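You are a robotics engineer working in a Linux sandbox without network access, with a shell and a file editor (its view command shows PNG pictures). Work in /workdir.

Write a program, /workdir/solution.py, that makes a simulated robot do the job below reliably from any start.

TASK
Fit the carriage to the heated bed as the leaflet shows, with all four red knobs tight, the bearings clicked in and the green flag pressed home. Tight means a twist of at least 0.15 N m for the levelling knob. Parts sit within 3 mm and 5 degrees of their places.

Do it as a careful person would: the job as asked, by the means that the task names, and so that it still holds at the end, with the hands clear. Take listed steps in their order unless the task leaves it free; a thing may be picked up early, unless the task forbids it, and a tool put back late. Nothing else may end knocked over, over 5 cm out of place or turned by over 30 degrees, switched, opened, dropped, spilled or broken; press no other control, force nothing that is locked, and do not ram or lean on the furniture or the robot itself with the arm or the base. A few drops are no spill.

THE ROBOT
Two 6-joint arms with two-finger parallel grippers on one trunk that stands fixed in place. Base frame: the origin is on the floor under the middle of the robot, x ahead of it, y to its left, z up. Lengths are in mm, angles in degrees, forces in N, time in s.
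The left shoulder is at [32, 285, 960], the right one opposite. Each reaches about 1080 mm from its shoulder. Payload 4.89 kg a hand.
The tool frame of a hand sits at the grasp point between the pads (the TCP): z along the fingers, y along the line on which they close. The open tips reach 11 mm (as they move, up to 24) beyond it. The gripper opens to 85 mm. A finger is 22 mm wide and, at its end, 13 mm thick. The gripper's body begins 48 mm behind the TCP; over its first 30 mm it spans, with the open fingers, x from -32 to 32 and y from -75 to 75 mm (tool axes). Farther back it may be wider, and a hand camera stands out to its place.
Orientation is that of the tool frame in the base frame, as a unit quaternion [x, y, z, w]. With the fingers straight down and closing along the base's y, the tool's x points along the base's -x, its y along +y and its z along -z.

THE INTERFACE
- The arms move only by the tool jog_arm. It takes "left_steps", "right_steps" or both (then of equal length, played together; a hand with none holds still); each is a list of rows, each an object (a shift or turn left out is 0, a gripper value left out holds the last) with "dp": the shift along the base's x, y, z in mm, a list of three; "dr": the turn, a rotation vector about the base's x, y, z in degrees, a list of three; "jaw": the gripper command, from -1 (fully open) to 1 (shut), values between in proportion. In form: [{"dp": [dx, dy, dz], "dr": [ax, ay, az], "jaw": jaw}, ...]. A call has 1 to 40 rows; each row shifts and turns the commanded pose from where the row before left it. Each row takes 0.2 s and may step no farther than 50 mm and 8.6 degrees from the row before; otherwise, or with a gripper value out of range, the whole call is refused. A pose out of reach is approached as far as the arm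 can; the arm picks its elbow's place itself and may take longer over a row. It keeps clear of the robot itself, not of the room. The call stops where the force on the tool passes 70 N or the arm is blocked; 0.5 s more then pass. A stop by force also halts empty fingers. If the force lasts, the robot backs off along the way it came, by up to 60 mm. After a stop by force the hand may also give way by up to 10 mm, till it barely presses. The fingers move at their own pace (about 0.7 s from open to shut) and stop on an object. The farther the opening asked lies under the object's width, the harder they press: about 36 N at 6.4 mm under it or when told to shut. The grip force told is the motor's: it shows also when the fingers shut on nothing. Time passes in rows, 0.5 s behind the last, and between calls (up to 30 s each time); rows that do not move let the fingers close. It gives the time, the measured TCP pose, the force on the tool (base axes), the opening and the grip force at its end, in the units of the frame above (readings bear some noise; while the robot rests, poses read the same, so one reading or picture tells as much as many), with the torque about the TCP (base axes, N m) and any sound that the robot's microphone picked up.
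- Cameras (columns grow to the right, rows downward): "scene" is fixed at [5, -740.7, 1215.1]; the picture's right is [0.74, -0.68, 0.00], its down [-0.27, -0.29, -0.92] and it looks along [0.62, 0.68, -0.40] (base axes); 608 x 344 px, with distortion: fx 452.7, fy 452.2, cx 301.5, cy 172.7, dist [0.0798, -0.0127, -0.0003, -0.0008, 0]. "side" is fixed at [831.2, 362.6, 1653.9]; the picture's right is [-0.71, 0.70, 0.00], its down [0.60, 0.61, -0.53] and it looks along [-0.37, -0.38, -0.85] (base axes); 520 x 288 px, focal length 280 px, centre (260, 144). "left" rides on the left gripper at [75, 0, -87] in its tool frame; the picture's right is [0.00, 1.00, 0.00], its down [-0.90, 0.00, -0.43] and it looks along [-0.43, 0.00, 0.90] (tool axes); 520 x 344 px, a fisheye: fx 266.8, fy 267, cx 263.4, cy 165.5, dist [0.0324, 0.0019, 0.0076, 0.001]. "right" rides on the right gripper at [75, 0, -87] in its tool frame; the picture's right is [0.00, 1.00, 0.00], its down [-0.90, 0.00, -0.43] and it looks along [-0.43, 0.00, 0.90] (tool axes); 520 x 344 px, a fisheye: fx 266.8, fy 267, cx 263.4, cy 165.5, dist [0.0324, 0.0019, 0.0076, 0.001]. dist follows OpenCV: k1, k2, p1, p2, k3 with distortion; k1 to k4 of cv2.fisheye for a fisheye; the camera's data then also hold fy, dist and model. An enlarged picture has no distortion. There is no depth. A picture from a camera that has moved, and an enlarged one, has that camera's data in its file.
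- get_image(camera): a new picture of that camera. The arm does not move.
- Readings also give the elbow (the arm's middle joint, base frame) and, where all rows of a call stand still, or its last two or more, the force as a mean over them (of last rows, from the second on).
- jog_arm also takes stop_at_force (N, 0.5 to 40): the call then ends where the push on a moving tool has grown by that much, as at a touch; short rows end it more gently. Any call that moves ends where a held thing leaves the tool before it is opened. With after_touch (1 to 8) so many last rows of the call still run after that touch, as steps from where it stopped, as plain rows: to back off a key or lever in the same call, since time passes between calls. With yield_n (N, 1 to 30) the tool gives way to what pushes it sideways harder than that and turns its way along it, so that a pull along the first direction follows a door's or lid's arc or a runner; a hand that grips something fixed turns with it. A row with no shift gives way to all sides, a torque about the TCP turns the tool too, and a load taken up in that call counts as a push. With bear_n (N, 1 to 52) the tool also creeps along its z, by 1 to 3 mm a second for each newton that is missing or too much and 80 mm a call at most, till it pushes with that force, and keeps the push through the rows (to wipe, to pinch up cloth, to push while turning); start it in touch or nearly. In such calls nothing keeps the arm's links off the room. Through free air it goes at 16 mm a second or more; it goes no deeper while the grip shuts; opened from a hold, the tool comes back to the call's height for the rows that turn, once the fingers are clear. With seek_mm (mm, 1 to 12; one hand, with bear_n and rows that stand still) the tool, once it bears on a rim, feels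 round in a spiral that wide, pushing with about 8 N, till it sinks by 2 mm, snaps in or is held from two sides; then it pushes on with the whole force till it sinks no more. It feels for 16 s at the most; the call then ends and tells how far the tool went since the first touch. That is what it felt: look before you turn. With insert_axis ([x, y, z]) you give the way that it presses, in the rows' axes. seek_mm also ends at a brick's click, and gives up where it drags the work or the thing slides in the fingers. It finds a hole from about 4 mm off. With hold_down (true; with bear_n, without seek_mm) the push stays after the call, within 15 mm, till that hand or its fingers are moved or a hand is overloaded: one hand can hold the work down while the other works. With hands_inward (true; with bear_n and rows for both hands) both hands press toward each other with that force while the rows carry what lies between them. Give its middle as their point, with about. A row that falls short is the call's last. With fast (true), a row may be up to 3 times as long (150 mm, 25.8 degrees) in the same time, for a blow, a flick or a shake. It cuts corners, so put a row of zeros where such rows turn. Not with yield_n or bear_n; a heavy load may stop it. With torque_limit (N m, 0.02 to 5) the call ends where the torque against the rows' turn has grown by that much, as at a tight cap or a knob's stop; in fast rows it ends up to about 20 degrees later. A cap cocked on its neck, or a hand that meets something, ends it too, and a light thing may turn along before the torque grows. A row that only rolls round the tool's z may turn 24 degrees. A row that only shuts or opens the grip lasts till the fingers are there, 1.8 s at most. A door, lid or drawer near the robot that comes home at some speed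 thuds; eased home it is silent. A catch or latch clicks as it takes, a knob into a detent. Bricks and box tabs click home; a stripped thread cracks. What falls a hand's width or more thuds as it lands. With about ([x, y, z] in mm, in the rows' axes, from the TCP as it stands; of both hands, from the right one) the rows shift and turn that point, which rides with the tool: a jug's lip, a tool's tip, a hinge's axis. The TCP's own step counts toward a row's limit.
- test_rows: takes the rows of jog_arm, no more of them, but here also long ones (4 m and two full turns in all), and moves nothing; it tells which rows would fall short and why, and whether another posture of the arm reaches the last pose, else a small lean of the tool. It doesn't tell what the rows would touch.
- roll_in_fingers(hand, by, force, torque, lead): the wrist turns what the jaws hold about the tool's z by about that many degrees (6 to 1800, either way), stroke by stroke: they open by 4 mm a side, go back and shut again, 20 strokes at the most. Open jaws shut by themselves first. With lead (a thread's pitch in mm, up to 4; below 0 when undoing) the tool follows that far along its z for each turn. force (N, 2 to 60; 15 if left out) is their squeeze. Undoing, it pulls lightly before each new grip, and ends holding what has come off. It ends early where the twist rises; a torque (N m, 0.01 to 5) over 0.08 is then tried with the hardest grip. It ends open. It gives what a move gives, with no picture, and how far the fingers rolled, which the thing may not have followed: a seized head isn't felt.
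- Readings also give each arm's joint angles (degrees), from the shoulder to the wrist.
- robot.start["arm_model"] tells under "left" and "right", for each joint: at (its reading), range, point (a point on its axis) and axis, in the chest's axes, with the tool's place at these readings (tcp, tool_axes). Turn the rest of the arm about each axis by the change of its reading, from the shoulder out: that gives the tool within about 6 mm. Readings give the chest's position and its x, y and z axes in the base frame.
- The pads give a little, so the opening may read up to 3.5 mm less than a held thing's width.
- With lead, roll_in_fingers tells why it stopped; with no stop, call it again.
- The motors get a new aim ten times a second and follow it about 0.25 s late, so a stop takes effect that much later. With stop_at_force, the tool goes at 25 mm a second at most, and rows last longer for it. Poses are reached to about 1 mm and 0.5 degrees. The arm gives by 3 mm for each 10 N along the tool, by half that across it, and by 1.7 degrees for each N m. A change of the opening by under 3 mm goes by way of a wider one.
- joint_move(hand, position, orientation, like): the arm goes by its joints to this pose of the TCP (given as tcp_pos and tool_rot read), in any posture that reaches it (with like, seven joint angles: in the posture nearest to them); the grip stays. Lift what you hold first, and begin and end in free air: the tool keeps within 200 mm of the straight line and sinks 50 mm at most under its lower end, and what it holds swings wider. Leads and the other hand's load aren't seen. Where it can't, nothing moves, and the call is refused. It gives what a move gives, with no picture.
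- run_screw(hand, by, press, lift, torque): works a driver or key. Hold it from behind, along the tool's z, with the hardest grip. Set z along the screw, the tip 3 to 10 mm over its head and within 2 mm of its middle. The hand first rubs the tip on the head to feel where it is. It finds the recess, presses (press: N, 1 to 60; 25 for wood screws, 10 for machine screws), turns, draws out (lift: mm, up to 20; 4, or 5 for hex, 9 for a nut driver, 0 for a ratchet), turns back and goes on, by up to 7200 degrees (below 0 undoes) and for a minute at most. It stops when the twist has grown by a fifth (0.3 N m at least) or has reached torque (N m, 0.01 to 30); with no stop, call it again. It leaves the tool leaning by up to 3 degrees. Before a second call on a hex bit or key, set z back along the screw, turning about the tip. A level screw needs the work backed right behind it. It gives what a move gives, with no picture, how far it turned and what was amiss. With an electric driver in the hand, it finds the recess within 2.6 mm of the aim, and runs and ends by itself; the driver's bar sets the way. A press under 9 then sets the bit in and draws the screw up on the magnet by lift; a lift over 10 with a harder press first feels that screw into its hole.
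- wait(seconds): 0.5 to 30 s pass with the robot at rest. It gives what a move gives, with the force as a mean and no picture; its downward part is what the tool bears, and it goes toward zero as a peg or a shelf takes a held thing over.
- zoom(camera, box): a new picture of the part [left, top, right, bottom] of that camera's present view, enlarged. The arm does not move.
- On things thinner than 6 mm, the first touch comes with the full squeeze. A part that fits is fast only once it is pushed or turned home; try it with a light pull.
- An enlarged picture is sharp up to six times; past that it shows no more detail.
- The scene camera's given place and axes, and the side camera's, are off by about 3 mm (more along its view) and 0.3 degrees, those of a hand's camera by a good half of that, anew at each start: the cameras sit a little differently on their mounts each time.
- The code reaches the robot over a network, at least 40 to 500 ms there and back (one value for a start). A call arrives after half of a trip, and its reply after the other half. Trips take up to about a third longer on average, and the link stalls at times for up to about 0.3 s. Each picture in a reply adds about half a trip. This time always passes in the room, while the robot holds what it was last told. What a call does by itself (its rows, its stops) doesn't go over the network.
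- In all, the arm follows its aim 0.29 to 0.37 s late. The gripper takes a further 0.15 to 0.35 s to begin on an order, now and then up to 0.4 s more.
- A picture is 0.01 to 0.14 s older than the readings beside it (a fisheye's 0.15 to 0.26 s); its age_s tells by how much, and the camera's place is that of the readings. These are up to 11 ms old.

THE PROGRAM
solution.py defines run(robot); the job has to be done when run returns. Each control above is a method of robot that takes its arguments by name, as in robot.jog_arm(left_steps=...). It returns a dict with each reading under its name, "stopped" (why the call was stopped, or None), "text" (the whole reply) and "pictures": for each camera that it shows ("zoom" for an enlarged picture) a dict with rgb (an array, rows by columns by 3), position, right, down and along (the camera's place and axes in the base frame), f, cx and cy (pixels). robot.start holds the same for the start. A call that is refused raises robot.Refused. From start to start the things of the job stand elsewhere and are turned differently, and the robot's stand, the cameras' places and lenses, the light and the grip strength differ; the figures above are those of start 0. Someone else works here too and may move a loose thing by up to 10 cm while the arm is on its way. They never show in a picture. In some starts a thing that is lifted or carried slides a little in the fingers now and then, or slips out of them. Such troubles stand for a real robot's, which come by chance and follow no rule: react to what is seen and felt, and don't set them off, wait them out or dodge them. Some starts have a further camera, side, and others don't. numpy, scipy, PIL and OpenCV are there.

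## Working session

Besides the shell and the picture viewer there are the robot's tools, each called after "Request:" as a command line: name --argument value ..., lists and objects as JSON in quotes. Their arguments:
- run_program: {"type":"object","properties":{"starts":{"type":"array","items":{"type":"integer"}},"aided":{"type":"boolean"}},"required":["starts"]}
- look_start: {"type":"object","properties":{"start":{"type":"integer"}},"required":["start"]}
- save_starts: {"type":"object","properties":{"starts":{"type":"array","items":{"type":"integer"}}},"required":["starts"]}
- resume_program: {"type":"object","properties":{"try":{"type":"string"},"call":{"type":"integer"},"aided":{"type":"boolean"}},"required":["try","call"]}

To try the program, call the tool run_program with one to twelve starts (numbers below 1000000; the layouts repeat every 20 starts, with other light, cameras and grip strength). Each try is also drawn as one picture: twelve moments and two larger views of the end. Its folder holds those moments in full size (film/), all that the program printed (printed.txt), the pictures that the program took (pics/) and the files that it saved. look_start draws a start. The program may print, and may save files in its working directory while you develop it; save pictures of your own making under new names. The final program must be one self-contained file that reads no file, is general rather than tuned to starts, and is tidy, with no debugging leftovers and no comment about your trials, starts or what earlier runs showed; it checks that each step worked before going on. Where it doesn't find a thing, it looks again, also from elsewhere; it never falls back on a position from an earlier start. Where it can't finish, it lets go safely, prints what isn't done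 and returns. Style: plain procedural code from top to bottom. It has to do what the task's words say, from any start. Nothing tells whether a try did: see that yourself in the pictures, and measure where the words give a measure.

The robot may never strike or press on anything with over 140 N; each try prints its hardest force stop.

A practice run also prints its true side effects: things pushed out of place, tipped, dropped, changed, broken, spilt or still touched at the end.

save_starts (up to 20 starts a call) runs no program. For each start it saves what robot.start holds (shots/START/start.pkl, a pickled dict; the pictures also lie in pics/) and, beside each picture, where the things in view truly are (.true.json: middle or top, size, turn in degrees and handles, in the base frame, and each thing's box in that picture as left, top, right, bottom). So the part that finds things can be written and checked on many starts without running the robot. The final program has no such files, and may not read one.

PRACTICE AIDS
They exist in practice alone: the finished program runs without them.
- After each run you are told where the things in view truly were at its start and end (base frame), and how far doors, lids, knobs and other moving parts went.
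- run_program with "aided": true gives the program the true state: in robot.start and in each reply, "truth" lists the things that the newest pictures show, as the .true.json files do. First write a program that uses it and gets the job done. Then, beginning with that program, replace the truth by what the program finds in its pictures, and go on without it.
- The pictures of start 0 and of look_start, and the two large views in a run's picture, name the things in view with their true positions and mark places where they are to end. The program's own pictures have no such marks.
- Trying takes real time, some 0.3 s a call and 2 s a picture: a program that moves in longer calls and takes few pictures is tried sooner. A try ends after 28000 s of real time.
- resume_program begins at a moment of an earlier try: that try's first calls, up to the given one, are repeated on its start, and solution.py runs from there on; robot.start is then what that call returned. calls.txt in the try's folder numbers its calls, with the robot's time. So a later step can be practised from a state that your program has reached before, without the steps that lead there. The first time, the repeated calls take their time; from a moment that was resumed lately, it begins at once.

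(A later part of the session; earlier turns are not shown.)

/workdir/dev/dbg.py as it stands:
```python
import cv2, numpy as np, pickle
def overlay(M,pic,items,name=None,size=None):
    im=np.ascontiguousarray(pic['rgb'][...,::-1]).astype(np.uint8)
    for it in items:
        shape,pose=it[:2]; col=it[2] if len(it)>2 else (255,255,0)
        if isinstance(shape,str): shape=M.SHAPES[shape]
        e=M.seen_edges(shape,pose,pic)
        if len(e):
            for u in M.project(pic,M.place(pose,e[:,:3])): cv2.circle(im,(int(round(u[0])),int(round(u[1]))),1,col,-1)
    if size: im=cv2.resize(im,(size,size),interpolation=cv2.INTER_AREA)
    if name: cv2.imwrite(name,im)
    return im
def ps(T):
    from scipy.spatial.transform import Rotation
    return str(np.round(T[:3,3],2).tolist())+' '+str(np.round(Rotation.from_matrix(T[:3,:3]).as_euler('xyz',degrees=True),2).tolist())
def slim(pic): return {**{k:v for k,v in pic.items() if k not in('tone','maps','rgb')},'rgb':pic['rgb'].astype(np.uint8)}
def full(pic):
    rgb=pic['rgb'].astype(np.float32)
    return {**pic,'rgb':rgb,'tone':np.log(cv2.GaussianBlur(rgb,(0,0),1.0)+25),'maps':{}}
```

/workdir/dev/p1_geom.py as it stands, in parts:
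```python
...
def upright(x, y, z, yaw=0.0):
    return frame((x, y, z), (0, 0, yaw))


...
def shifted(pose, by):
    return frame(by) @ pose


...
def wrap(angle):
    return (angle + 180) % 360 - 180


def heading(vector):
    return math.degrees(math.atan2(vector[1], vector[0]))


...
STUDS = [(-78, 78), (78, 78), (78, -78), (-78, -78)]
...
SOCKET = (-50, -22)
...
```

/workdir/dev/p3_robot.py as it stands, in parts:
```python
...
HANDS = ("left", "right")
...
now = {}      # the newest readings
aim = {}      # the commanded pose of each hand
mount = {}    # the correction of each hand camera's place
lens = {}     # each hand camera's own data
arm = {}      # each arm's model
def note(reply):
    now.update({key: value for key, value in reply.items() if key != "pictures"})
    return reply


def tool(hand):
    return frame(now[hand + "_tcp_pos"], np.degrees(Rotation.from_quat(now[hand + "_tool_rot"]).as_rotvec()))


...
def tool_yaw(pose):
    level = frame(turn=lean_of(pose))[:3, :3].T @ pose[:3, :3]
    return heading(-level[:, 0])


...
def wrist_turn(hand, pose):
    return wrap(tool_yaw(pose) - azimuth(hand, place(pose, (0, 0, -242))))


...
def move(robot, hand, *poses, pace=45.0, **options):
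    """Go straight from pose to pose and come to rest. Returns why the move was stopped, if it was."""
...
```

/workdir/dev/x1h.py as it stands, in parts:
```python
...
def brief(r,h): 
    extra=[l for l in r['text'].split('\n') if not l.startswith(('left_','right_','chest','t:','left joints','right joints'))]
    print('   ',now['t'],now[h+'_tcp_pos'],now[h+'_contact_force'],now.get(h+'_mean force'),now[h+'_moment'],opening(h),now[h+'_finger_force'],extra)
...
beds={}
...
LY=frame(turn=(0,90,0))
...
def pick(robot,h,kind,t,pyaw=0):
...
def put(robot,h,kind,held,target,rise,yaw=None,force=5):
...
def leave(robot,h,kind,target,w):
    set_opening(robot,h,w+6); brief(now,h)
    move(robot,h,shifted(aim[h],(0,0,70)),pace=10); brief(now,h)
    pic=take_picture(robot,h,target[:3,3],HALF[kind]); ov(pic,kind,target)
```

View /tmp/m.png

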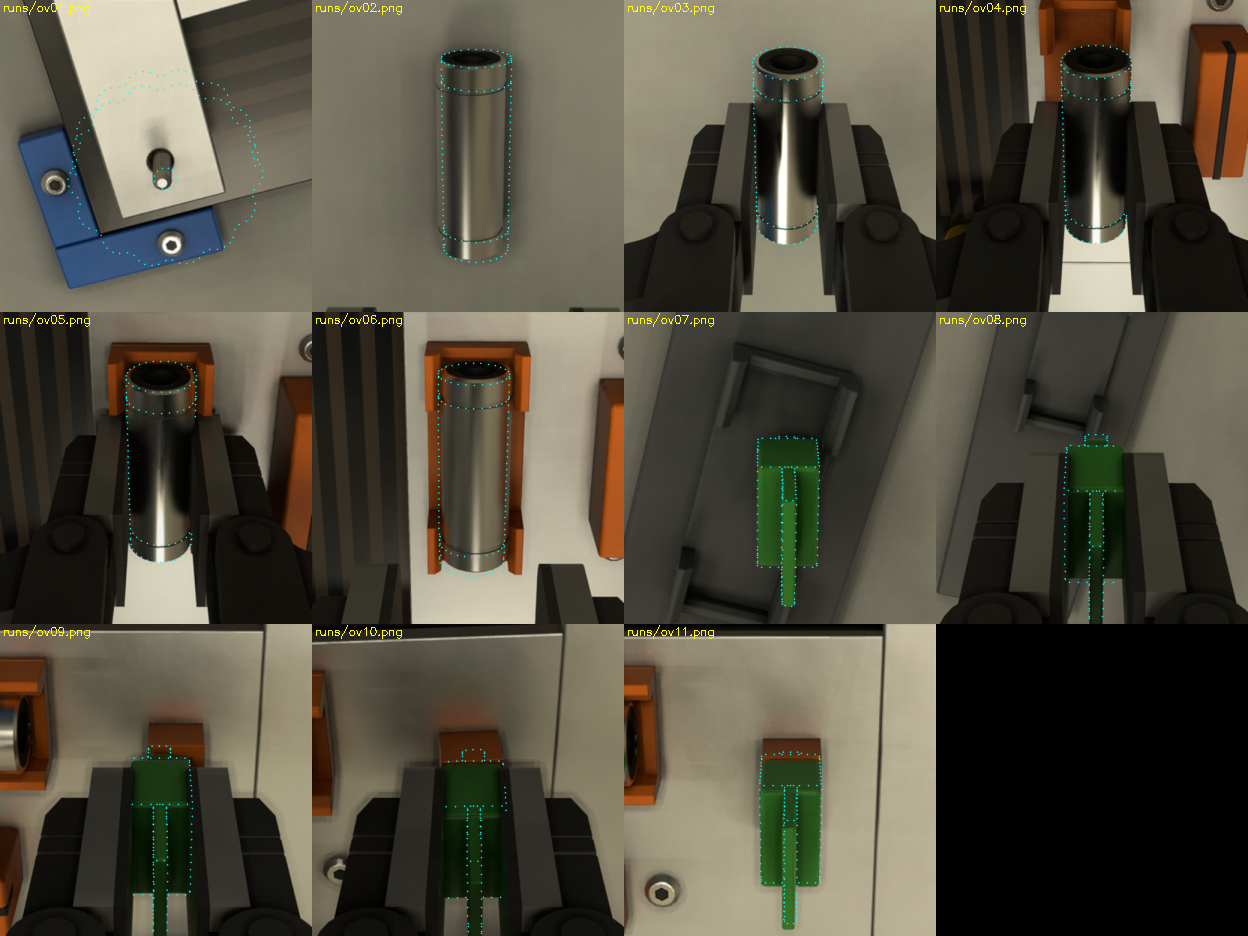

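```bash
cd /workdir && cat > dev/x3.py <<'E'
def step(robot,h,dz,G):
    move(robot,h,shifted(aim[h],(0,0,dz))); brief(now,h); print('      left %.2f aim %.2f'%(tool(h)[2,3]-G[2,3],aim[h][2,3]-G[2,3]))
    return now[h+'_mean force'][2]
def run(robot):
    note(robot.start)
    st=pickle.load(open('/workdir/shots/0/start.pkl','rb'))
    b,m,a,held=pickle.load(open('/workdir/dev/st1.pkl','rb'))
    beds.update(b); mount.update(m); aim.update(a)
    for h in HANDS: lens[h]=st['pictures'][h]; arm[h]=st['arm_model'][h]
    h='right'; B=beds[h]; aim[h]=tool(h); print(ps(B))
    import json
    tr=json.load(open('/workdir/shots/0/pics/000_scene.true.json')); tr=tr['things'] if isinstance(tr,dict) else tr
    get=lambda n:[t for t in tr if t['name']==n]
    move(robot,h,shifted(aim[h],(0,0,50)))
    held=pick(robot,h,'knob',get('levelling knob')[0])
    t=B@upright(*STUDS[3],33.5); put(robot,h,'knob',held,t,14,0)
    total=0
    for stroke in range(12):
        n=int((wrist_turn(h,tool(h))+150)//24) if stroke==0 else 12
        r=note(robot.jog_arm(right_steps=[{'dr':[0,0,-24],'dp':[0,0,-0.7*24/360]}]*n+[{}]*2,torque_limit=0.15)); brief(r,h)
        print('stroke',stroke,n,tool_yaw(tool(h)),now['right_joint angles'][-1],[t for t in now.get('truth',[]) if 'knob' in t['name']][:1])
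        if r['stopped']: break
        total+=n*24
        r=note(robot.jog_arm(right_steps=[{'jaw':1-48/42.5}]))
        r=note(robot.jog_arm(right_steps=[{'dr':[0,0,24]}]*12+[{},{'jaw':1}])); brief(r,h)
    print('total',total)
    for k in range(14):
        r=note(robot.jog_arm(right_steps=[{'dr':[0,0,-2]},{},{},{}])); brief(r,h); print(tool_yaw(tool(h)))
        if abs(now['right_moment'][2])>0.4: break
    print(r['text'])
    aim[h]=tool(h)
    leave(robot,h,'knob',t,42)
    bs=sorted(get('linear bearing'),key=lambda t:t['centre'][1])
    held=pick(robot,h,'bearing',bs[0])
    t=B@upright(0,-34,24+4.6+7.5)@LY
    yaw=heading(B[:3,0]); 
    ax=(tool(h)@held)[:3,2]; off=wrap(2*(heading(ax)-tool_yaw(tool(h))))/2
    G=put(robot,h,'bearing',held,t,16,yaw-off,2)
    for k in range(10):
        if step(robot,h,-1,G)>10: break
    for k in range(20):
        step(robot,h,1.5,G)
        if 'pop' in now['text'] or tool(h)[2,3]-G[2,3]>5: break
    for k in range(16):
        if step(robot,h,-1.5,G)>8: break
    for k in range(5):
        if step(robot,h,1,G)<1.5: break
    leave(robot,h,'bearing',t,15)
    f=get('end stop flag')[0]
    held=pick(robot,h,'flag',f)
    t=B@upright(*SOCKET,28)
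    if abs(wrist_turn(h,t@inv(held)))>100: t=t@upright(0,0,0,180)
    G=put(robot,h,'flag',held,t,14,None,18)
    for k in range(10):
        if step(robot,h,-1.5,G)>15: break
    for k in range(20):
        step(robot,h,2,G)
        if 'pop' in now['text'] or tool(h)[2,3]-G[2,3]>5: break
    for k in range(16):
        if step(robot,h,-2,G)>16: break
    for k in range(8):
        if step(robot,h,1.5,G)<2: break
    leave(robot,h,'flag',t,10)
E
cat dev/p1_geom.py dev/p2_fit.py dev/p3_robot.py dev/x1h.py dev/x3.py > solution.py
```

```text
(no output)
```

Request:
resume_program --try "008_start0" --call 197 --aided true

```text
start 0: the program ran to its end; ended at 628 s after 140 calls; force stops 0; side effects: none; picture: runs/011_start0/film.png
truly, at the start (base frame, mm): strain relief middle [566.0, 245.0, 748.0], turned -90.0 degrees; short spacer middle [669.0, -126.0, 747.0], turned -117.0 degrees; long spacer middle [332.0, -199.0, 749.0], turned 62.0 degrees; long spacer middle [422.0, -113.0, 749.0], turned 120.0 degrees; long spacer middle [477.0, -297.0, 749.0], turned 11.0 degrees; bed carriage middle [435.0, 270.0, 751.0], turned 175.0 degrees; linear bearing middle [688.0, 282.0, 747.0], turned -78.0 degrees; linear bearing middle [613.0, -110.0, 747.0], turned 106.0 degrees; linear bearing middle [671.0, -15.0, 747.0], turned -84.0 degrees; levelling knob middle [383.0, -188.0, 745.0], turned 18.0 degrees; levelling knob middle [402.0, -267.0, 745.0], turned 31.0 degrees; levelling knob middle [491.0, -191.0, 745.0], turned 167.0 degrees; levelling knob middle [598.0, -298.0, 745.0], turned -42.0 degrees; end stop flag middle [624.0, 83.0, 766.0], turned -165.0 degrees; bearing rest middle [620.0, 125.0, 749.0], turned -90.0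 degrees; heated bed middle [445.0, 20.0, 761.0], turned -90.0 degrees
truly, at the end (base frame, mm): strain relief middle [525.0, 88.0, 754.0], turned -91.0 degrees; short spacer middle [704.0, -67.0, 747.0], turned -124.0 degrees; long spacer middle [523.0, -59.0, 755.0], turned 48.0 degrees; long spacer middle [368.0, -58.0, 755.0], turned 90.0 degrees; long spacer middle [367.0, 97.0, 755.0], turned -10.0 degrees; bed carriage middle [445.0, 20.0, 775.0], turned -90.0 degrees; linear bearing middle [688.0, 282.0, 747.0], turned -78.0 degrees; linear bearing middle [411.0, 20.0, 777.0], turned 89.0 degrees; linear bearing middle [671.0, -15.0, 747.0], turned -84.0 degrees; levelling knob middle [367.0, 98.0, 773.0], turned -9.0 degrees; levelling knob middle [402.0, -267.0, 745.0], turned 31.0 degrees; levelling knob middle [491.0, -191.0, 745.0], turned 167.0 degrees; levelling knob middle [598.0, -298.0, 745.0], turned -42.0 degrees; end stop flag middle [423.0, 70.0, 787.0], turned -90.0 degrees; heated bed middle [445.0, 20.0, 761.0], turned -90.0 degrees; bearing rest middle [620.0, 125.0, 749.0], turned -90.0 degrees
ft 0.59 aim -4.07
    599.3 [422.3, 71.1, 803.2] [0.2, 0.8, 7.2] [1.23, 0.86, 6.64] [0.01, 0.03, 0.03] 10.0 36.1 []
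      left 0.59 aim -2.07
    600.7 [422.4, 71.0, 803.3] [-0.3, 3.4, 1.6] [-0.18, 3.53, 2.45] [0.07, 0.06, 0.01] 10.0 35.4 []
      left 0.69 aim -0.07
    602.1 [422.1, 70.1, 803.3] [0.4, 3.0, -1.9] [0.33, 3.45, -2.12] [0.12, 0.04, -0.04] 10.0 35.9 []
      left 0.69 aim 1.93
    603.6 [422.3, 70.1, 803.3] [-0.9, 3.0, -4.8] [-0.52, 3.45, -4.37] [0.08, 0.04, 0.03] 10.0 35.7 []
      left 0.69 aim 3.93
    605.0 [422.4, 69.8, 806.0] [-0.5, 0.0, -6.6] [-0.59, 1.03, -6.47] [-0.01, 0.04, 0.0] 10.0 35.8 []
      left 3.39 aim 5.93
    606.4 [422.5, 69.5, 807.8] [0.1, -0.7, -7.8] [0.15, -0.6, -7.02] [-0.05, 0.0, -0.01] 10.0 35.7 []
      left 5.19 aim 7.93
    607.8 [422.7, 69.9, 806.6] [0.1, 1.0, -6.1] [-0.31, 0.93, -6.69] [0.05, 0.04, 0.02] 10.0 35.7 []
      left 3.99 aim 5.93
    609.2 [422.4, 70.1, 804.9] [-0.4, 1.9, -6.6] [-0.42, 1.18, -6.6] [0.06, 0.02, -0.02] 10.0 36.0 []
      left 2.29 aim 3.93
    610.6 [422.9, 70.2, 803.7] [-1.7, 2.9, -4.8] [-2.64, 2.47, -4.14] [0.1, 0.07, 0.02] 10.0 36.0 []
      left 1.09 aim 1.93
    612.1 [422.8, 70.3, 803.7] [-2.5, -1.0, 3.0] [-1.85, -0.6, 3.32] [-0.03, 0.03, 0.01] 10.0 36.0 []
      left 1.09 aim -0.07
    613.5 [422.8, 70.2, 803.7] [-0.3, 0.6, 5.7] [-0.32, 0.93, 5.64] [0.03, 0.02, 0.03] 10.0 35.4 []
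      left 1.09 aim -2.07
    614.9 [422.8, 70.3, 803.5] [-1.6, -0.9, 11.9] [-1.44, -0.49, 11.93] [0.0, 0.08, 0.01] 10.0 35.6 []
      left 0.89 aim -4.07
    616.3 [422.8, 70.3, 803.3] [-2.6, -1.8, 16.2] [-2.26, -1.47, 16.64] [-0.04, 0.13, 0.0] 10.0 35.8 []
      left 0.69 aim -6.07
    617.8 [422.9, 70.3, 803.3] [-1.7, 0.1, 11.8] [-1.6, -0.7, 12.79] [-0.07, 0.13, -0.01] 10.0 35.8 []
      left 0.69 aim -4.57
    619.2 [422.9, 70.3, 803.3] [-0.6, 1.0, 7.2] [-0.71, 0.17, 8.27] [0.0, 0.06, -0.01] 10.0 35.5 []
      left 0.69 aim -3.07
    620.6 [422.9, 70.3, 803.3] [-0.1, 1.1, 6.0] [0.06, 1.25, 5.28] [0.03, 0.1, -0.01] 10.0 35.6 []
      left 0.69 aim -1.57
    622.0 [423.0, 70.3, 803.3] [-0.1, 0.6, 2.2] [-0.49, 0.2, 2.41] [0.0, 0.09, -0.01] 10.0 35.8 []
      left 0.69 aim -0.07
    623.5 [423.0, 70.3, 803.3] [0.1, 0.3, -0.2] [0.14, 0.53, 0.27] [-0.02, 0.06, 0.01] 10.0 35.8 []
      left 0.69 aim 1.43
    625.5 [423.0, 70.4, 803.4] [-0.9, -0.1, -0.6] [0.13, -0.02, -0.14] [0.02, 0.0, 0.01] 16.1 0.0 []
    628.1 [422.5, 69.7, 873.1] [0.7, -0.1, -0.7] [-0.19, 0.0, -0.01] [-0.01, 0.01, -0.03] 16.1 0.1 []
```

```bash
cd /workdir && cat runs/011_start0/printed.txt | cut -c1-250 | grep -v '^left_\|^chest'
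```

```text
[445.62, 20.04, 739.64] [0.02, 0.05, -89.98]
knob [384.11, -188.02, 745.14] [-0.0, -0.0, 18.1] 0.7802734971046448 0.7428571428571429
None
    374.0 [384.1, -188.5, 764.6] [-0.1, -0.5, 0.0] [0.19, 0.05, 0.17] [0.01, 0.01, -0.01] 39.8 35.8 []
    376.2 [384.3, -187.7, 834.1] [0.5, 0.9, -0.7] [-0.35, -0.22, -0.13] [-0.03, 0.0, 0.0] 39.8 35.5 []
inhand [-0.05, 0.52, 19.46] [-179.93, 0.14, 162.01] -> [-0.08, -0.55, 20.55] [-179.8, -0.17, 162.23] 0.6642335766423357
inhand [-0.08, -0.55, 20.55] [-179.8, -0.17, 162.23] -> [-1.0, -0.64, 20.9] [-179.93, 0.15, 162.16] 0.6934306569343066
goal [366.58, 98.62, 794.08] [180.0, 0.0, 180.0] at [366.0, 97.6, 811.1] [179.66, 0.23, 180.0]
    393.1 [366.9, 98.8, 796.6] [0.4, 0.3, 0.9] [-0.07, -0.05, -0.02] [-0.08, -0.05, -0.01] 39.8 35.0 ["stopped in row 13 (right hand): the force on the tool changed by as much as was asked; the commanded pose now lies on the row's line, as far along 
short by [0.32 0.18 2.52]
    395.1 [366.2, 98.1, 796.5] [-0.9, 0.7, -3.3] [-0.93, 0.29, -2.98] [-0.02, -0.02, -0.03] 39.8 35.3 []
stroke 0 4 -95.59132463424851 142.1 [{'name': 'levelling knob', 'centre': [366.0, 99.0, 777.0], 'size': [40.0, 40.0, 11.0], 'yaw': -78.0, 'tilt': 0, 'foot_top_z': [772.0, 783.0]}]
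    401.6 [366.0, 98.6, 797.2] [-0.1, 0.7, 3.2] [-0.15, 0.12, 1.11] [0.01, 0.01, 0.01] 39.8 35.4 []
    405.2 [366.3, 98.2, 796.3] [-0.6, 0.0, -0.6] [-0.54, 0.21, -0.07] [-0.01, 0.0, 0.0] 39.8 35.4 []
stroke 1 12 -95.9148996885942 142.6 [{'name': 'levelling knob', 'centre': [366.0, 98.0, 777.0], 'size': [40.0, 40.0, 11.0], 'yaw': -7.0, 'tilt': 0, 'foot_top_z': [771.0, 782.0]}]
    411.9 [366.4, 98.5, 797.8] [0.2, 0.9, 0.1] [0.02, 0.2, 0.23] [0.0, 0.0, 0.03] 39.8 35.8 []
    415.6 [366.4, 98.4, 797.3] [1.0, 0.1, 2.6] [-0.28, -0.04, 2.71] [-0.03, 0.03, 0.04] 39.8 35.8 []
stroke 2 12 -96.07665214294983 142.8 [{'name': 'levelling knob', 'centre': [366.0, 98.0, 776.0], 'size': [40.0, 40.0, 11.0], 'yaw': 65.0, 'tilt': 0, 'foot_top_z': [771.0, 782.0]}]
    422.1 [366.4, 98.6, 797.1] [-0.2, 0.2, -0.4] [0.25, -0.17, 0.08] [-0.01, -0.02, -0.06] 39.8 35.5 []
    425.7 [366.7, 98.6, 796.4] [-1.1, 0.7, 0.4] [-0.18, -0.01, 0.45] [-0.02, -0.04, 0.02] 39.8 35.6 []
stroke 3 12 -96.07665214294983 142.8 [{'name': 'levelling knob', 'centre': [367.0, 99.0, 776.0], 'size': [40.0, 40.0, 11.0], 'yaw': 137.0, 'tilt': 0, 'foot_top_z': [770.0, 781.0]}]
    431.5 [366.5, 98.7, 796.9] [0.1, -0.2, 0.2] [0.0, 0.33, -0.2] [0.01, -0.01, 0.02] 39.1 36.2 []
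    435.2 [366.4, 98.1, 796.4] [-0.7, -0.3, 0.9] [-0.68, -0.61, 0.08] [-0.02, -0.02, -0.01] 39.1 36.2 []
stroke 4 12 -95.67623755833587 142.4 [{'name': 'levelling knob', 'centre': [366.0, 98.0, 775.0], 'size': [40.0, 40.0, 11.0], 'yaw': -151.0, 'tilt': 0, 'foot_top_z': [770.0, 781.0]}]
    441.6 [365.6, 98.1, 796.8] [0.1, -0.4, -0.2] [0.1, 0.04, 0.1] [-0.01, 0.0, 0.01] 39.5 35.4 []
    445.3 [366.5, 98.2, 796.3] [-1.7, -0.9, 0.5] [-1.83, -1.74, -0.06] [-0.05, 0.02, 0.03] 39.5 35.4 []
stroke 5 12 -96.00001745343558 142.7 [{'name': 'levelling knob', 'centre': [367.0, 99.0, 775.0], 'size': [40.0, 40.0, 11.0], 'yaw': -79.0, 'tilt': 0, 'foot_top_z': [769.0, 780.0]}]
    451.7 [366.5, 98.7, 797.5] [0.1, 0.1, 0.4] [0.14, 0.15, 0.16] [-0.02, 0.02, -0.01] 39.9 35.7 []
    455.4 [366.4, 98.4, 796.9] [0.5, -0.2, -0.3] [1.03, 1.53, 0.17] [0.0, 0.01, 0.05] 39.9 35.6 []
stroke 6 12 -95.9148996885942 142.6 [{'name': 'levelling knob', 'centre': [366.0, 98.0, 774.0], 'size': [40.0, 40.0, 11.0], 'yaw': -8.0, 'tilt': 0, 'foot_top_z': [769.0, 780.0]}]
    462.5 [366.6, 98.7, 797.6] [-0.1, -0.8, 0.7] [0.11, -0.38, 0.4] [-0.02, -0.01, -0.01] 39.8 35.5 []
    466.1 [366.2, 98.7, 797.1] [0.1, 0.2, 0.9] [0.34, 0.54, 0.17] [0.03, 0.02, -0.05] 39.8 35.4 []
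stroke 7 12 -96.16187177314625 142.8 [{'name': 'levelling knob', 'centre': [366.0, 98.0, 774.0], 'size': [40.0, 40.0, 11.0], 'yaw': 64.0, 'tilt': 0, 'foot_top_z': [768.0, 779.0]}]
    473.0 [366.3, 98.7, 797.5] [-0.3, 0.1, -0.8] [0.08, -0.09, 0.28] [-0.03, -0.02, -0.02] 39.6 34.8 []
    474.6 [366.5, 98.2, 797.4] [1.1, -2.3, 0.9] [0.08, -0.09, 0.28] [-0.05, 0.09, -0.25] 39.2 34.7 ['stopped in row 5 (right hand): the torque grew by the amount asked; the commanded pose is now the measured one']
stroke 8 12 121.43434284897708 -74.9 [{'name': 'levelling knob', 'centre': [366.0, 99.0, 773.0], 'size': [40.0, 40.0, 11.0], 'yaw': -2.0, 'tilt': 0, 'foot_top_z': [768.0, 779.0]}]
total 2112
    476.2 [366.6, 98.3, 797.4] [0.4, 0.4, 0.3] [0.57, -0.27, 0.24] [-0.07, 0.03, 0.26] 39.2 34.3 []
122.1022767119529
    477.9 [366.5, 98.5, 797.4] [1.9, -2.7, 1.6] [1.96, -1.96, 0.34] [-0.01, 0.0, 0.28] 39.2 34.2 []
119.99854443834525
    479.6 [366.5, 98.5, 797.4] [0.3, -0.3, 1.0] [0.62, -0.21, 0.23] [0.01, 0.09, 0.27] 39.2 34.2 []
118.24941663420526
    481.2 [366.5, 98.5, 797.4] [1.1, 0.7, 0.2] [0.36, -0.08, 0.35] [-0.06, 0.15, 0.31] 39.2 34.3 []
116.14708982257751
    482.8 [366.5, 98.6, 797.4] [1.3, 0.6, 0.8] [0.21, 0.08, 0.2] [0.13, -0.01, 0.27] 39.2 34.4 []
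114.081980248636
    484.4 [366.5, 98.6, 797.3] [-1.4, -0.3, 2.2] [-0.11, 0.34, 0.42] [-0.05, -0.05, 0.41] 39.5 34.9 []
112.42914408276913
t: 484.4
right_tcp_pos: [366.5, 98.6, 797.3]
right_tool_rot: [0.831, -0.556, 0.0, 0.002]
right_contact_force: [-1.4, -0.3, 2.2]
right_mean force: [-0.11, 0.34, 0.42]
right_moment: [-0.05, -0.05, 0.41]
right_grip_width: 39.5
right_finger_force: 34.9
right_joint angles: [46.6, 31.0, 0.0, 105.6, 136.4, 90.0, -66.0]
right_elbow: [205.9, -257.5, 1323.8]
right joints allow a turn about the tool's z of: [240.0, -110.0]
    486.0 [366.5, 98.6, 797.3] [-0.6, -0.2, 0.6] [0.0, 0.07, 0.0] [0.0, 0.02, 0.0] 48.3 0.0 []
    488.6 [366.9, 99.1, 866.8] [-0.3, -0.4, 0.6] [-0.06, -0.21, 0.22] [0.0, -0.01, -0.01] 48.3 0.1 []
bearing [614.63, -110.1, 747.14] [-0.02, 90.0, 106.2] 0.5711261630058289 0.4852941176470588
None
    505.8 [614.6, -110.4, 766.5] [-1.0, -0.4, -0.6] [-0.14, -0.18, 0.1] [-0.01, 0.0, 0.02] 14.8 35.6 []
    508.0 [615.2, -109.9, 836.0] [-0.4, 1.0, -0.5] [-0.42, -0.08, -0.18] [-0.01, 0.01, 0.01] 14.8 35.7 []
inhand [0.33, 0.12, 19.36] [171.75, -89.84, 7.97] -> [0.2, 0.75, 20.16] [178.62, -88.84, 0.94] 0.7636363636363637
inhand [0.2, 0.75, 20.16] [178.62, -88.84, 0.94] -> [0.12, 1.26, 20.43] [179.41, -87.95, 0.94] 0.8148148148148148
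goal [410.35, 19.89, 796.16] [180.0, 0.0, 89.58] at [411.4, 20.2, 815.1] [-179.92, 0.24, 89.35]
    524.9 [410.5, 20.5, 799.3] [0.5, -1.3, -0.8] [-0.03, 0.05, -0.46] [-0.03, -0.01, 0.0] 14.8 35.3 ["stopped in row 13 (right hand): the force on the tool changed by as much as was asked; the commanded pose now lies on the row's line, as far along a
short by [0.15 0.61 3.14]
    526.3 [410.5, 20.4, 799.1] [-0.7, -1.1, 2.3] [-0.45, -0.77, 2.27] [0.05, 0.02, -0.01] 14.8 35.6 []
      left 2.94 aim 2.14
    527.7 [410.1, 20.0, 796.7] [-2.2, -3.2, 0.4] [-2.02, -2.94, 0.59] [-0.11, 0.14, 0.02] 14.8 35.5 ['heard: snap']
      left 0.54 aim 1.14
    529.1 [410.1, 20.0, 796.7] [-1.2, -3.3, 3.0] [-2.02, -3.26, 3.64] [-0.11, 0.08, 0.02] 14.8 35.9 []
      left 0.54 aim 0.14
    530.6 [410.1, 20.0, 796.7] [-2.4, -3.9, 5.9] [-2.97, -3.1, 5.75] [-0.14, 0.13, 0.02] 14.8 35.8 []
      left 0.54 aim -0.86
    532.0 [410.1, 20.0, 796.7] [-3.4, -4.0, 8.3] [-3.03, -4.3, 8.6] [-0.15, 0.14, 0.03] 14.8 35.6 []
      left 0.54 aim -1.86
    533.5 [410.1, 20.0, 796.7] [-2.4, -1.9, 10.3] [-2.03, -2.02, 10.15] [-0.18, 0.15, 0.08] 14.8 35.3 []
      left 0.54 aim -2.86
    534.9 [410.1, 20.0, 796.7] [-0.2, -0.6, 5.2] [-0.93, -0.73, 5.91] [-0.12, 0.08, 0.0] 14.8 36.1 []
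      left 0.54 aim -1.36
    536.3 [410.2, 20.0, 796.7] [-2.9, -3.2, 3.8] [-2.11, -2.76, 3.53] [-0.1, 0.07, 0.02] 14.8 35.6 []
      left 0.54 aim 0.14
    537.7 [410.2, 20.0, 796.7] [0.3, -4.4, 0.4] [0.02, -4.43, 1.33] [-0.07, 0.03, 0.02] 14.8 35.9 []
      left 0.54 aim 1.64
    539.1 [410.2, 20.0, 796.7] [-1.2, -1.4, -4.3] [-0.95, -2.08, -4.32] [-0.08, 0.02, 0.02] 14.8 35.9 []
      left 0.54 aim 3.14
    540.6 [410.8, 20.8, 800.7] [0.1, 0.6, -0.8] [-0.29, -0.37, -0.21] [0.01, 0.03, 0.01] 14.8 35.4 ['heard: pop']
      left 4.54 aim 4.64
    542.0 [410.4, 21.1, 799.6] [-1.2, -0.8, 2.4] [-0.22, -1.25, 2.11] [0.0, 0.05, 0.03] 14.8 35.4 []
      left 3.44 aim 3.14
    543.4 [410.8, 20.9, 799.3] [-0.8, -3.1, 5.1] [-1.85, -4.0, 5.35] [0.0, 0.04, 0.04] 14.8 35.5 []
      left 3.14 aim 1.64
    544.9 [410.7, 20.7, 798.9] [0.6, -5.3, 6.2] [0.56, -4.39, 7.49] [0.03, 0.02, -0.02] 14.8 35.8 []
      left 2.74 aim 0.14
    546.3 [410.3, 20.5, 796.3] [-1.9, -3.9, 5.1] [-1.71, -3.45, 6.07] [-0.04, 0.06, 0.03] 14.8 35.5 []
      left 0.14 aim -1.36
    547.8 [410.5, 20.5, 796.3] [-2.9, -4.0, 9.3] [-2.44, -4.11, 8.5] [-0.02, 0.08, 0.04] 14.8 35.8 []
      left 0.14 aim -2.86
    549.2 [410.6, 20.5, 796.3] [-1.0, -3.6, 8.8] [-2.32, -3.76, 8.82] [-0.05, 0.02, 0.09] 14.8 36.1 []
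      left 0.14 aim -1.86
    550.7 [410.6, 20.5, 796.3] [-2.0, -1.0, 6.9] [-0.34, -1.03, 5.87] [-0.03, 0.01, 0.03] 14.8 36.2 []
      left 0.14 aim -0.86
    552.1 [410.5, 20.5, 796.4] [0.0, 0.0, 2.9] [0.1, -0.53, 3.64] [-0.02, 0.02, 0.04] 14.8 35.7 []
      left 0.24 aim 0.14
    553.5 [410.4, 20.4, 796.4] [0.0, -0.4, -0.1] [0.36, 0.32, 0.81] [0.0, 0.01, 0.01] 14.8 36.0 []
      left 0.24 aim 1.14
    555.1 [410.4, 20.4, 796.4] [0.3, -0.1, 0.7] [0.21, 0.03, -0.09] [-0.01, -0.05, 0.01] 21.6 0.0 []
    557.8 [411.3, 21.3, 866.2] [0.6, 0.6, 0.4] [-0.1, 0.08, 0.13] [0.01, 0.0, -0.01] 21.6 0.1 []
flag [624.61, 83.3, 747.64] [0.0, 0.0, -165.31] 0.6452600955963135 0.9652777777777778
None
    571.4 [624.8, 83.3, 782.4] [-0.2, -0.2, 0.0] [-0.07, -0.04, -0.19] [-0.02, 0.03, -0.04] 10.0 36.0 []
    573.6 [624.8, 83.8, 852.9] [-0.2, 0.3, -0.5] [-0.17, -0.19, -0.01] [0.01, 0.01, 0.02] 10.0 35.9 []
inhand [0.14, -0.08, 34.76] [179.86, -0.18, -89.89] -> [0.26, 0.72, 34.86] [179.23, -0.36, -90.03] 0.8205128205128205
inhand [0.26, 0.72, 34.86] [179.23, -0.36, -90.03] -> [-0.16, 0.2, 34.95] [178.65, -0.69, -90.29] 0.8405797101449275
goal [422.6, 70.2, 802.61] [-179.36, 1.37, 179.73] at [422.6, 70.5, 819.7] [-179.54, 1.49, -179.99]
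    592.1 [422.3, 70.7, 804.4] [-0.7, 1.9, 8.6] [-1.37, 2.29, 8.22] [0.07, 0.03, 0.0] 10.0 35.5 ['heard: snap']
short by [-0.3   0.5   1.79]
    593.6 [422.4, 71.1, 803.4] [-3.4, -0.6, 10.1] [-2.88, 0.35, 9.8] [0.02, 0.12, 0.02] 10.0 36.0 []
      left 0.79 aim -3.07
    595.0 [422.3, 71.1, 803.3] [-2.2, 1.2, 12.9] [-2.7, 1.23, 13.6] [0.07, 0.09, -0.01] 10.0 35.4 []
      left 0.69 aim -4.57
    596.4 [422.3, 71.1, 803.2] [-0.8, 0.0, 16.6] [-0.71, -0.73, 16.29] [-0.05, 0.14, 0.0] 10.0 36.4 []
      left 0.59 aim -6.07
    597.9 [422.3, 71.1, 803.2] [0.4, -0.3, 11.5] [0.11, -0.41, 11.57] [-0.01, 0.05, 0.02] 10.0 35.4 []
      left 0.59 aim -4.07
    599.3 [422.3, 71.1, 803.2] [0.2, 0.8, 7.2] [1.23, 0.86, 6.64] [0.01, 0.03, 0.03] 10.0 36.1 []
      left 0.59 aim -2.07
    600.7 [422.4, 71.0, 803.3] [-0.3, 3.4, 1.6] [-0.18, 3.53, 2.45] [0.07, 0.06, 0.01] 10.0 35.4 []
      left 0.69 aim -0.07
    602.1 [422.1, 70.1, 803.3] [0.4, 3.0, -1.9] [0.33, 3.45, -2.12] [0.12, 0.04, -0.04] 10.0 35.9 []
      left 0.69 aim 1.93
    603.6 [422.3, 70.1, 803.3] [-0.9, 3.0, -4.8] [-0.52, 3.45, -4.37] [0.08, 0.04, 0.03] 10.0 35.7 []
      left 0.69 aim 3.93
    605.0 [422.4, 69.8, 806.0] [-0.5, 0.0, -6.6] [-0.59, 1.03, -6.47] [-0.01, 0.04, 0.0] 10.0 35.8 []
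      left 3.39 aim 5.93
    606.4 [422.5, 69.5, 807.8] [0.1, -0.7, -7.8] [0.15, -0.6, -7.02] [-0.05, 0.0, -0.01] 10.0 35.7 []
      left 5.19 aim 7.93
    607.8 [422.7, 69.9, 806.6] [0.1, 1.0, -6.1] [-0.31, 0.93, -6.69] [0.05, 0.04, 0.02] 10.0 35.7 []
      left 3.99 aim 5.93
    609.2 [422.4, 70.1, 804.9] [-0.4, 1.9, -6.6] [-0.42, 1.18, -6.6] [0.06, 0.02, -0.02] 10.0 36.0 []
      left 2.29 aim 3.93
    610.6 [422.9, 70.2, 803.7] [-1.7, 2.9, -4.8] [-2.64, 2.47, -4.14] [0.1, 0.07, 0.02] 10.0 36.0 []
      left 1.09 aim 1.93
    612.1 [422.8, 70.3, 803.7] [-2.5, -1.0, 3.0] [-1.85, -0.6, 3.32] [-0.03, 0.03, 0.01] 10.0 36.0 []
      left 1.09 aim -0.07
    613.5 [422.8, 70.2, 803.7] [-0.3, 0.6, 5.7] [-0.32, 0.93, 5.64] [0.03, 0.02, 0.03] 10.0 35.4 []
      left 1.09 aim -2.07
    614.9 [422.8, 70.3, 803.5] [-1.6, -0.9, 11.9] [-1.44, -0.49, 11.93] [0.0, 0.08, 0.01] 10.0 35.6 []
      left 0.89 aim -4.07
    616.3 [422.8, 70.3, 803.3] [-2.6, -1.8, 16.2] [-2.26, -1.47, 16.64] [-0.04, 0.13, 0.0] 10.0 35.8 []
      left 0.69 aim -6.07
    617.8 [422.9, 70.3, 803.3] [-1.7, 0.1, 11.8] [-1.6, -0.7, 12.79] [-0.07, 0.13, -0.01] 10.0 35.8 []
      left 0.69 aim -4.57
    619.2 [422.9, 70.3, 803.3] [-0.6, 1.0, 7.2] [-0.71, 0.17, 8.27] [0.0, 0.06, -0.01] 10.0 35.5 []
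      left 0.69 aim -3.07
    620.6 [422.9, 70.3, 803.3] [-0.1, 1.1, 6.0] [0.06, 1.25, 5.28] [0.03, 0.1, -0.01] 10.0 35.6 []
      left 0.69 aim -1.57
    622.0 [423.0, 70.3, 803.3] [-0.1, 0.6, 2.2] [-0.49, 0.2, 2.41] [0.0, 0.09, -0.01] 10.0 35.8 []
      left 0.69 aim -0.07
    623.5 [423.0, 70.3, 803.3] [0.1, 0.3, -0.2] [0.14, 0.53, 0.27] [-0.02, 0.06, 0.01] 10.0 35.8 []
      left 0.69 aim 1.43
    625.5 [423.0, 70.4, 803.4] [-0.9, -0.1, -0.6] [0.13, -0.02, -0.14] [0.02, 0.0, 0.01] 16.1 0.0 []
    628.1 [422.5, 69.7, 873.1] [0.7, -0.1, -0.7] [-0.19, 0.0, -0.01] [-0.01, 0.01, -0.03] 16.1 0.1 []
```

```bash
cd /workdir
python3 - <<'E'
import pickle,cv2,numpy as np
for s in (1,6,7,8,13,17):
    d=pickle.load(open(f'runs/009_start{s}/survey.pkl','rb'))
    ims=[p['rgb'][...,::-1] for p in d['tiles']]
    ims=[cv2.resize(i,(520,520)) for i in ims]
    while len(ims)<6: ims.append(np.zeros((520,520,3),np.uint8))
    o=[ims[2],ims[1],ims[5],ims[3],ims[0],ims[4]]
    cv2.imwrite(f'/tmp/t{s}.png',np.vstack([np.hstack(o[:3]),np.hstack(o[3:])]))
    cv2.imwrite(f'/tmp/o{s}.png',d['over'][0]['rgb'][...,::-1])
E
```

```text
(no output)
```

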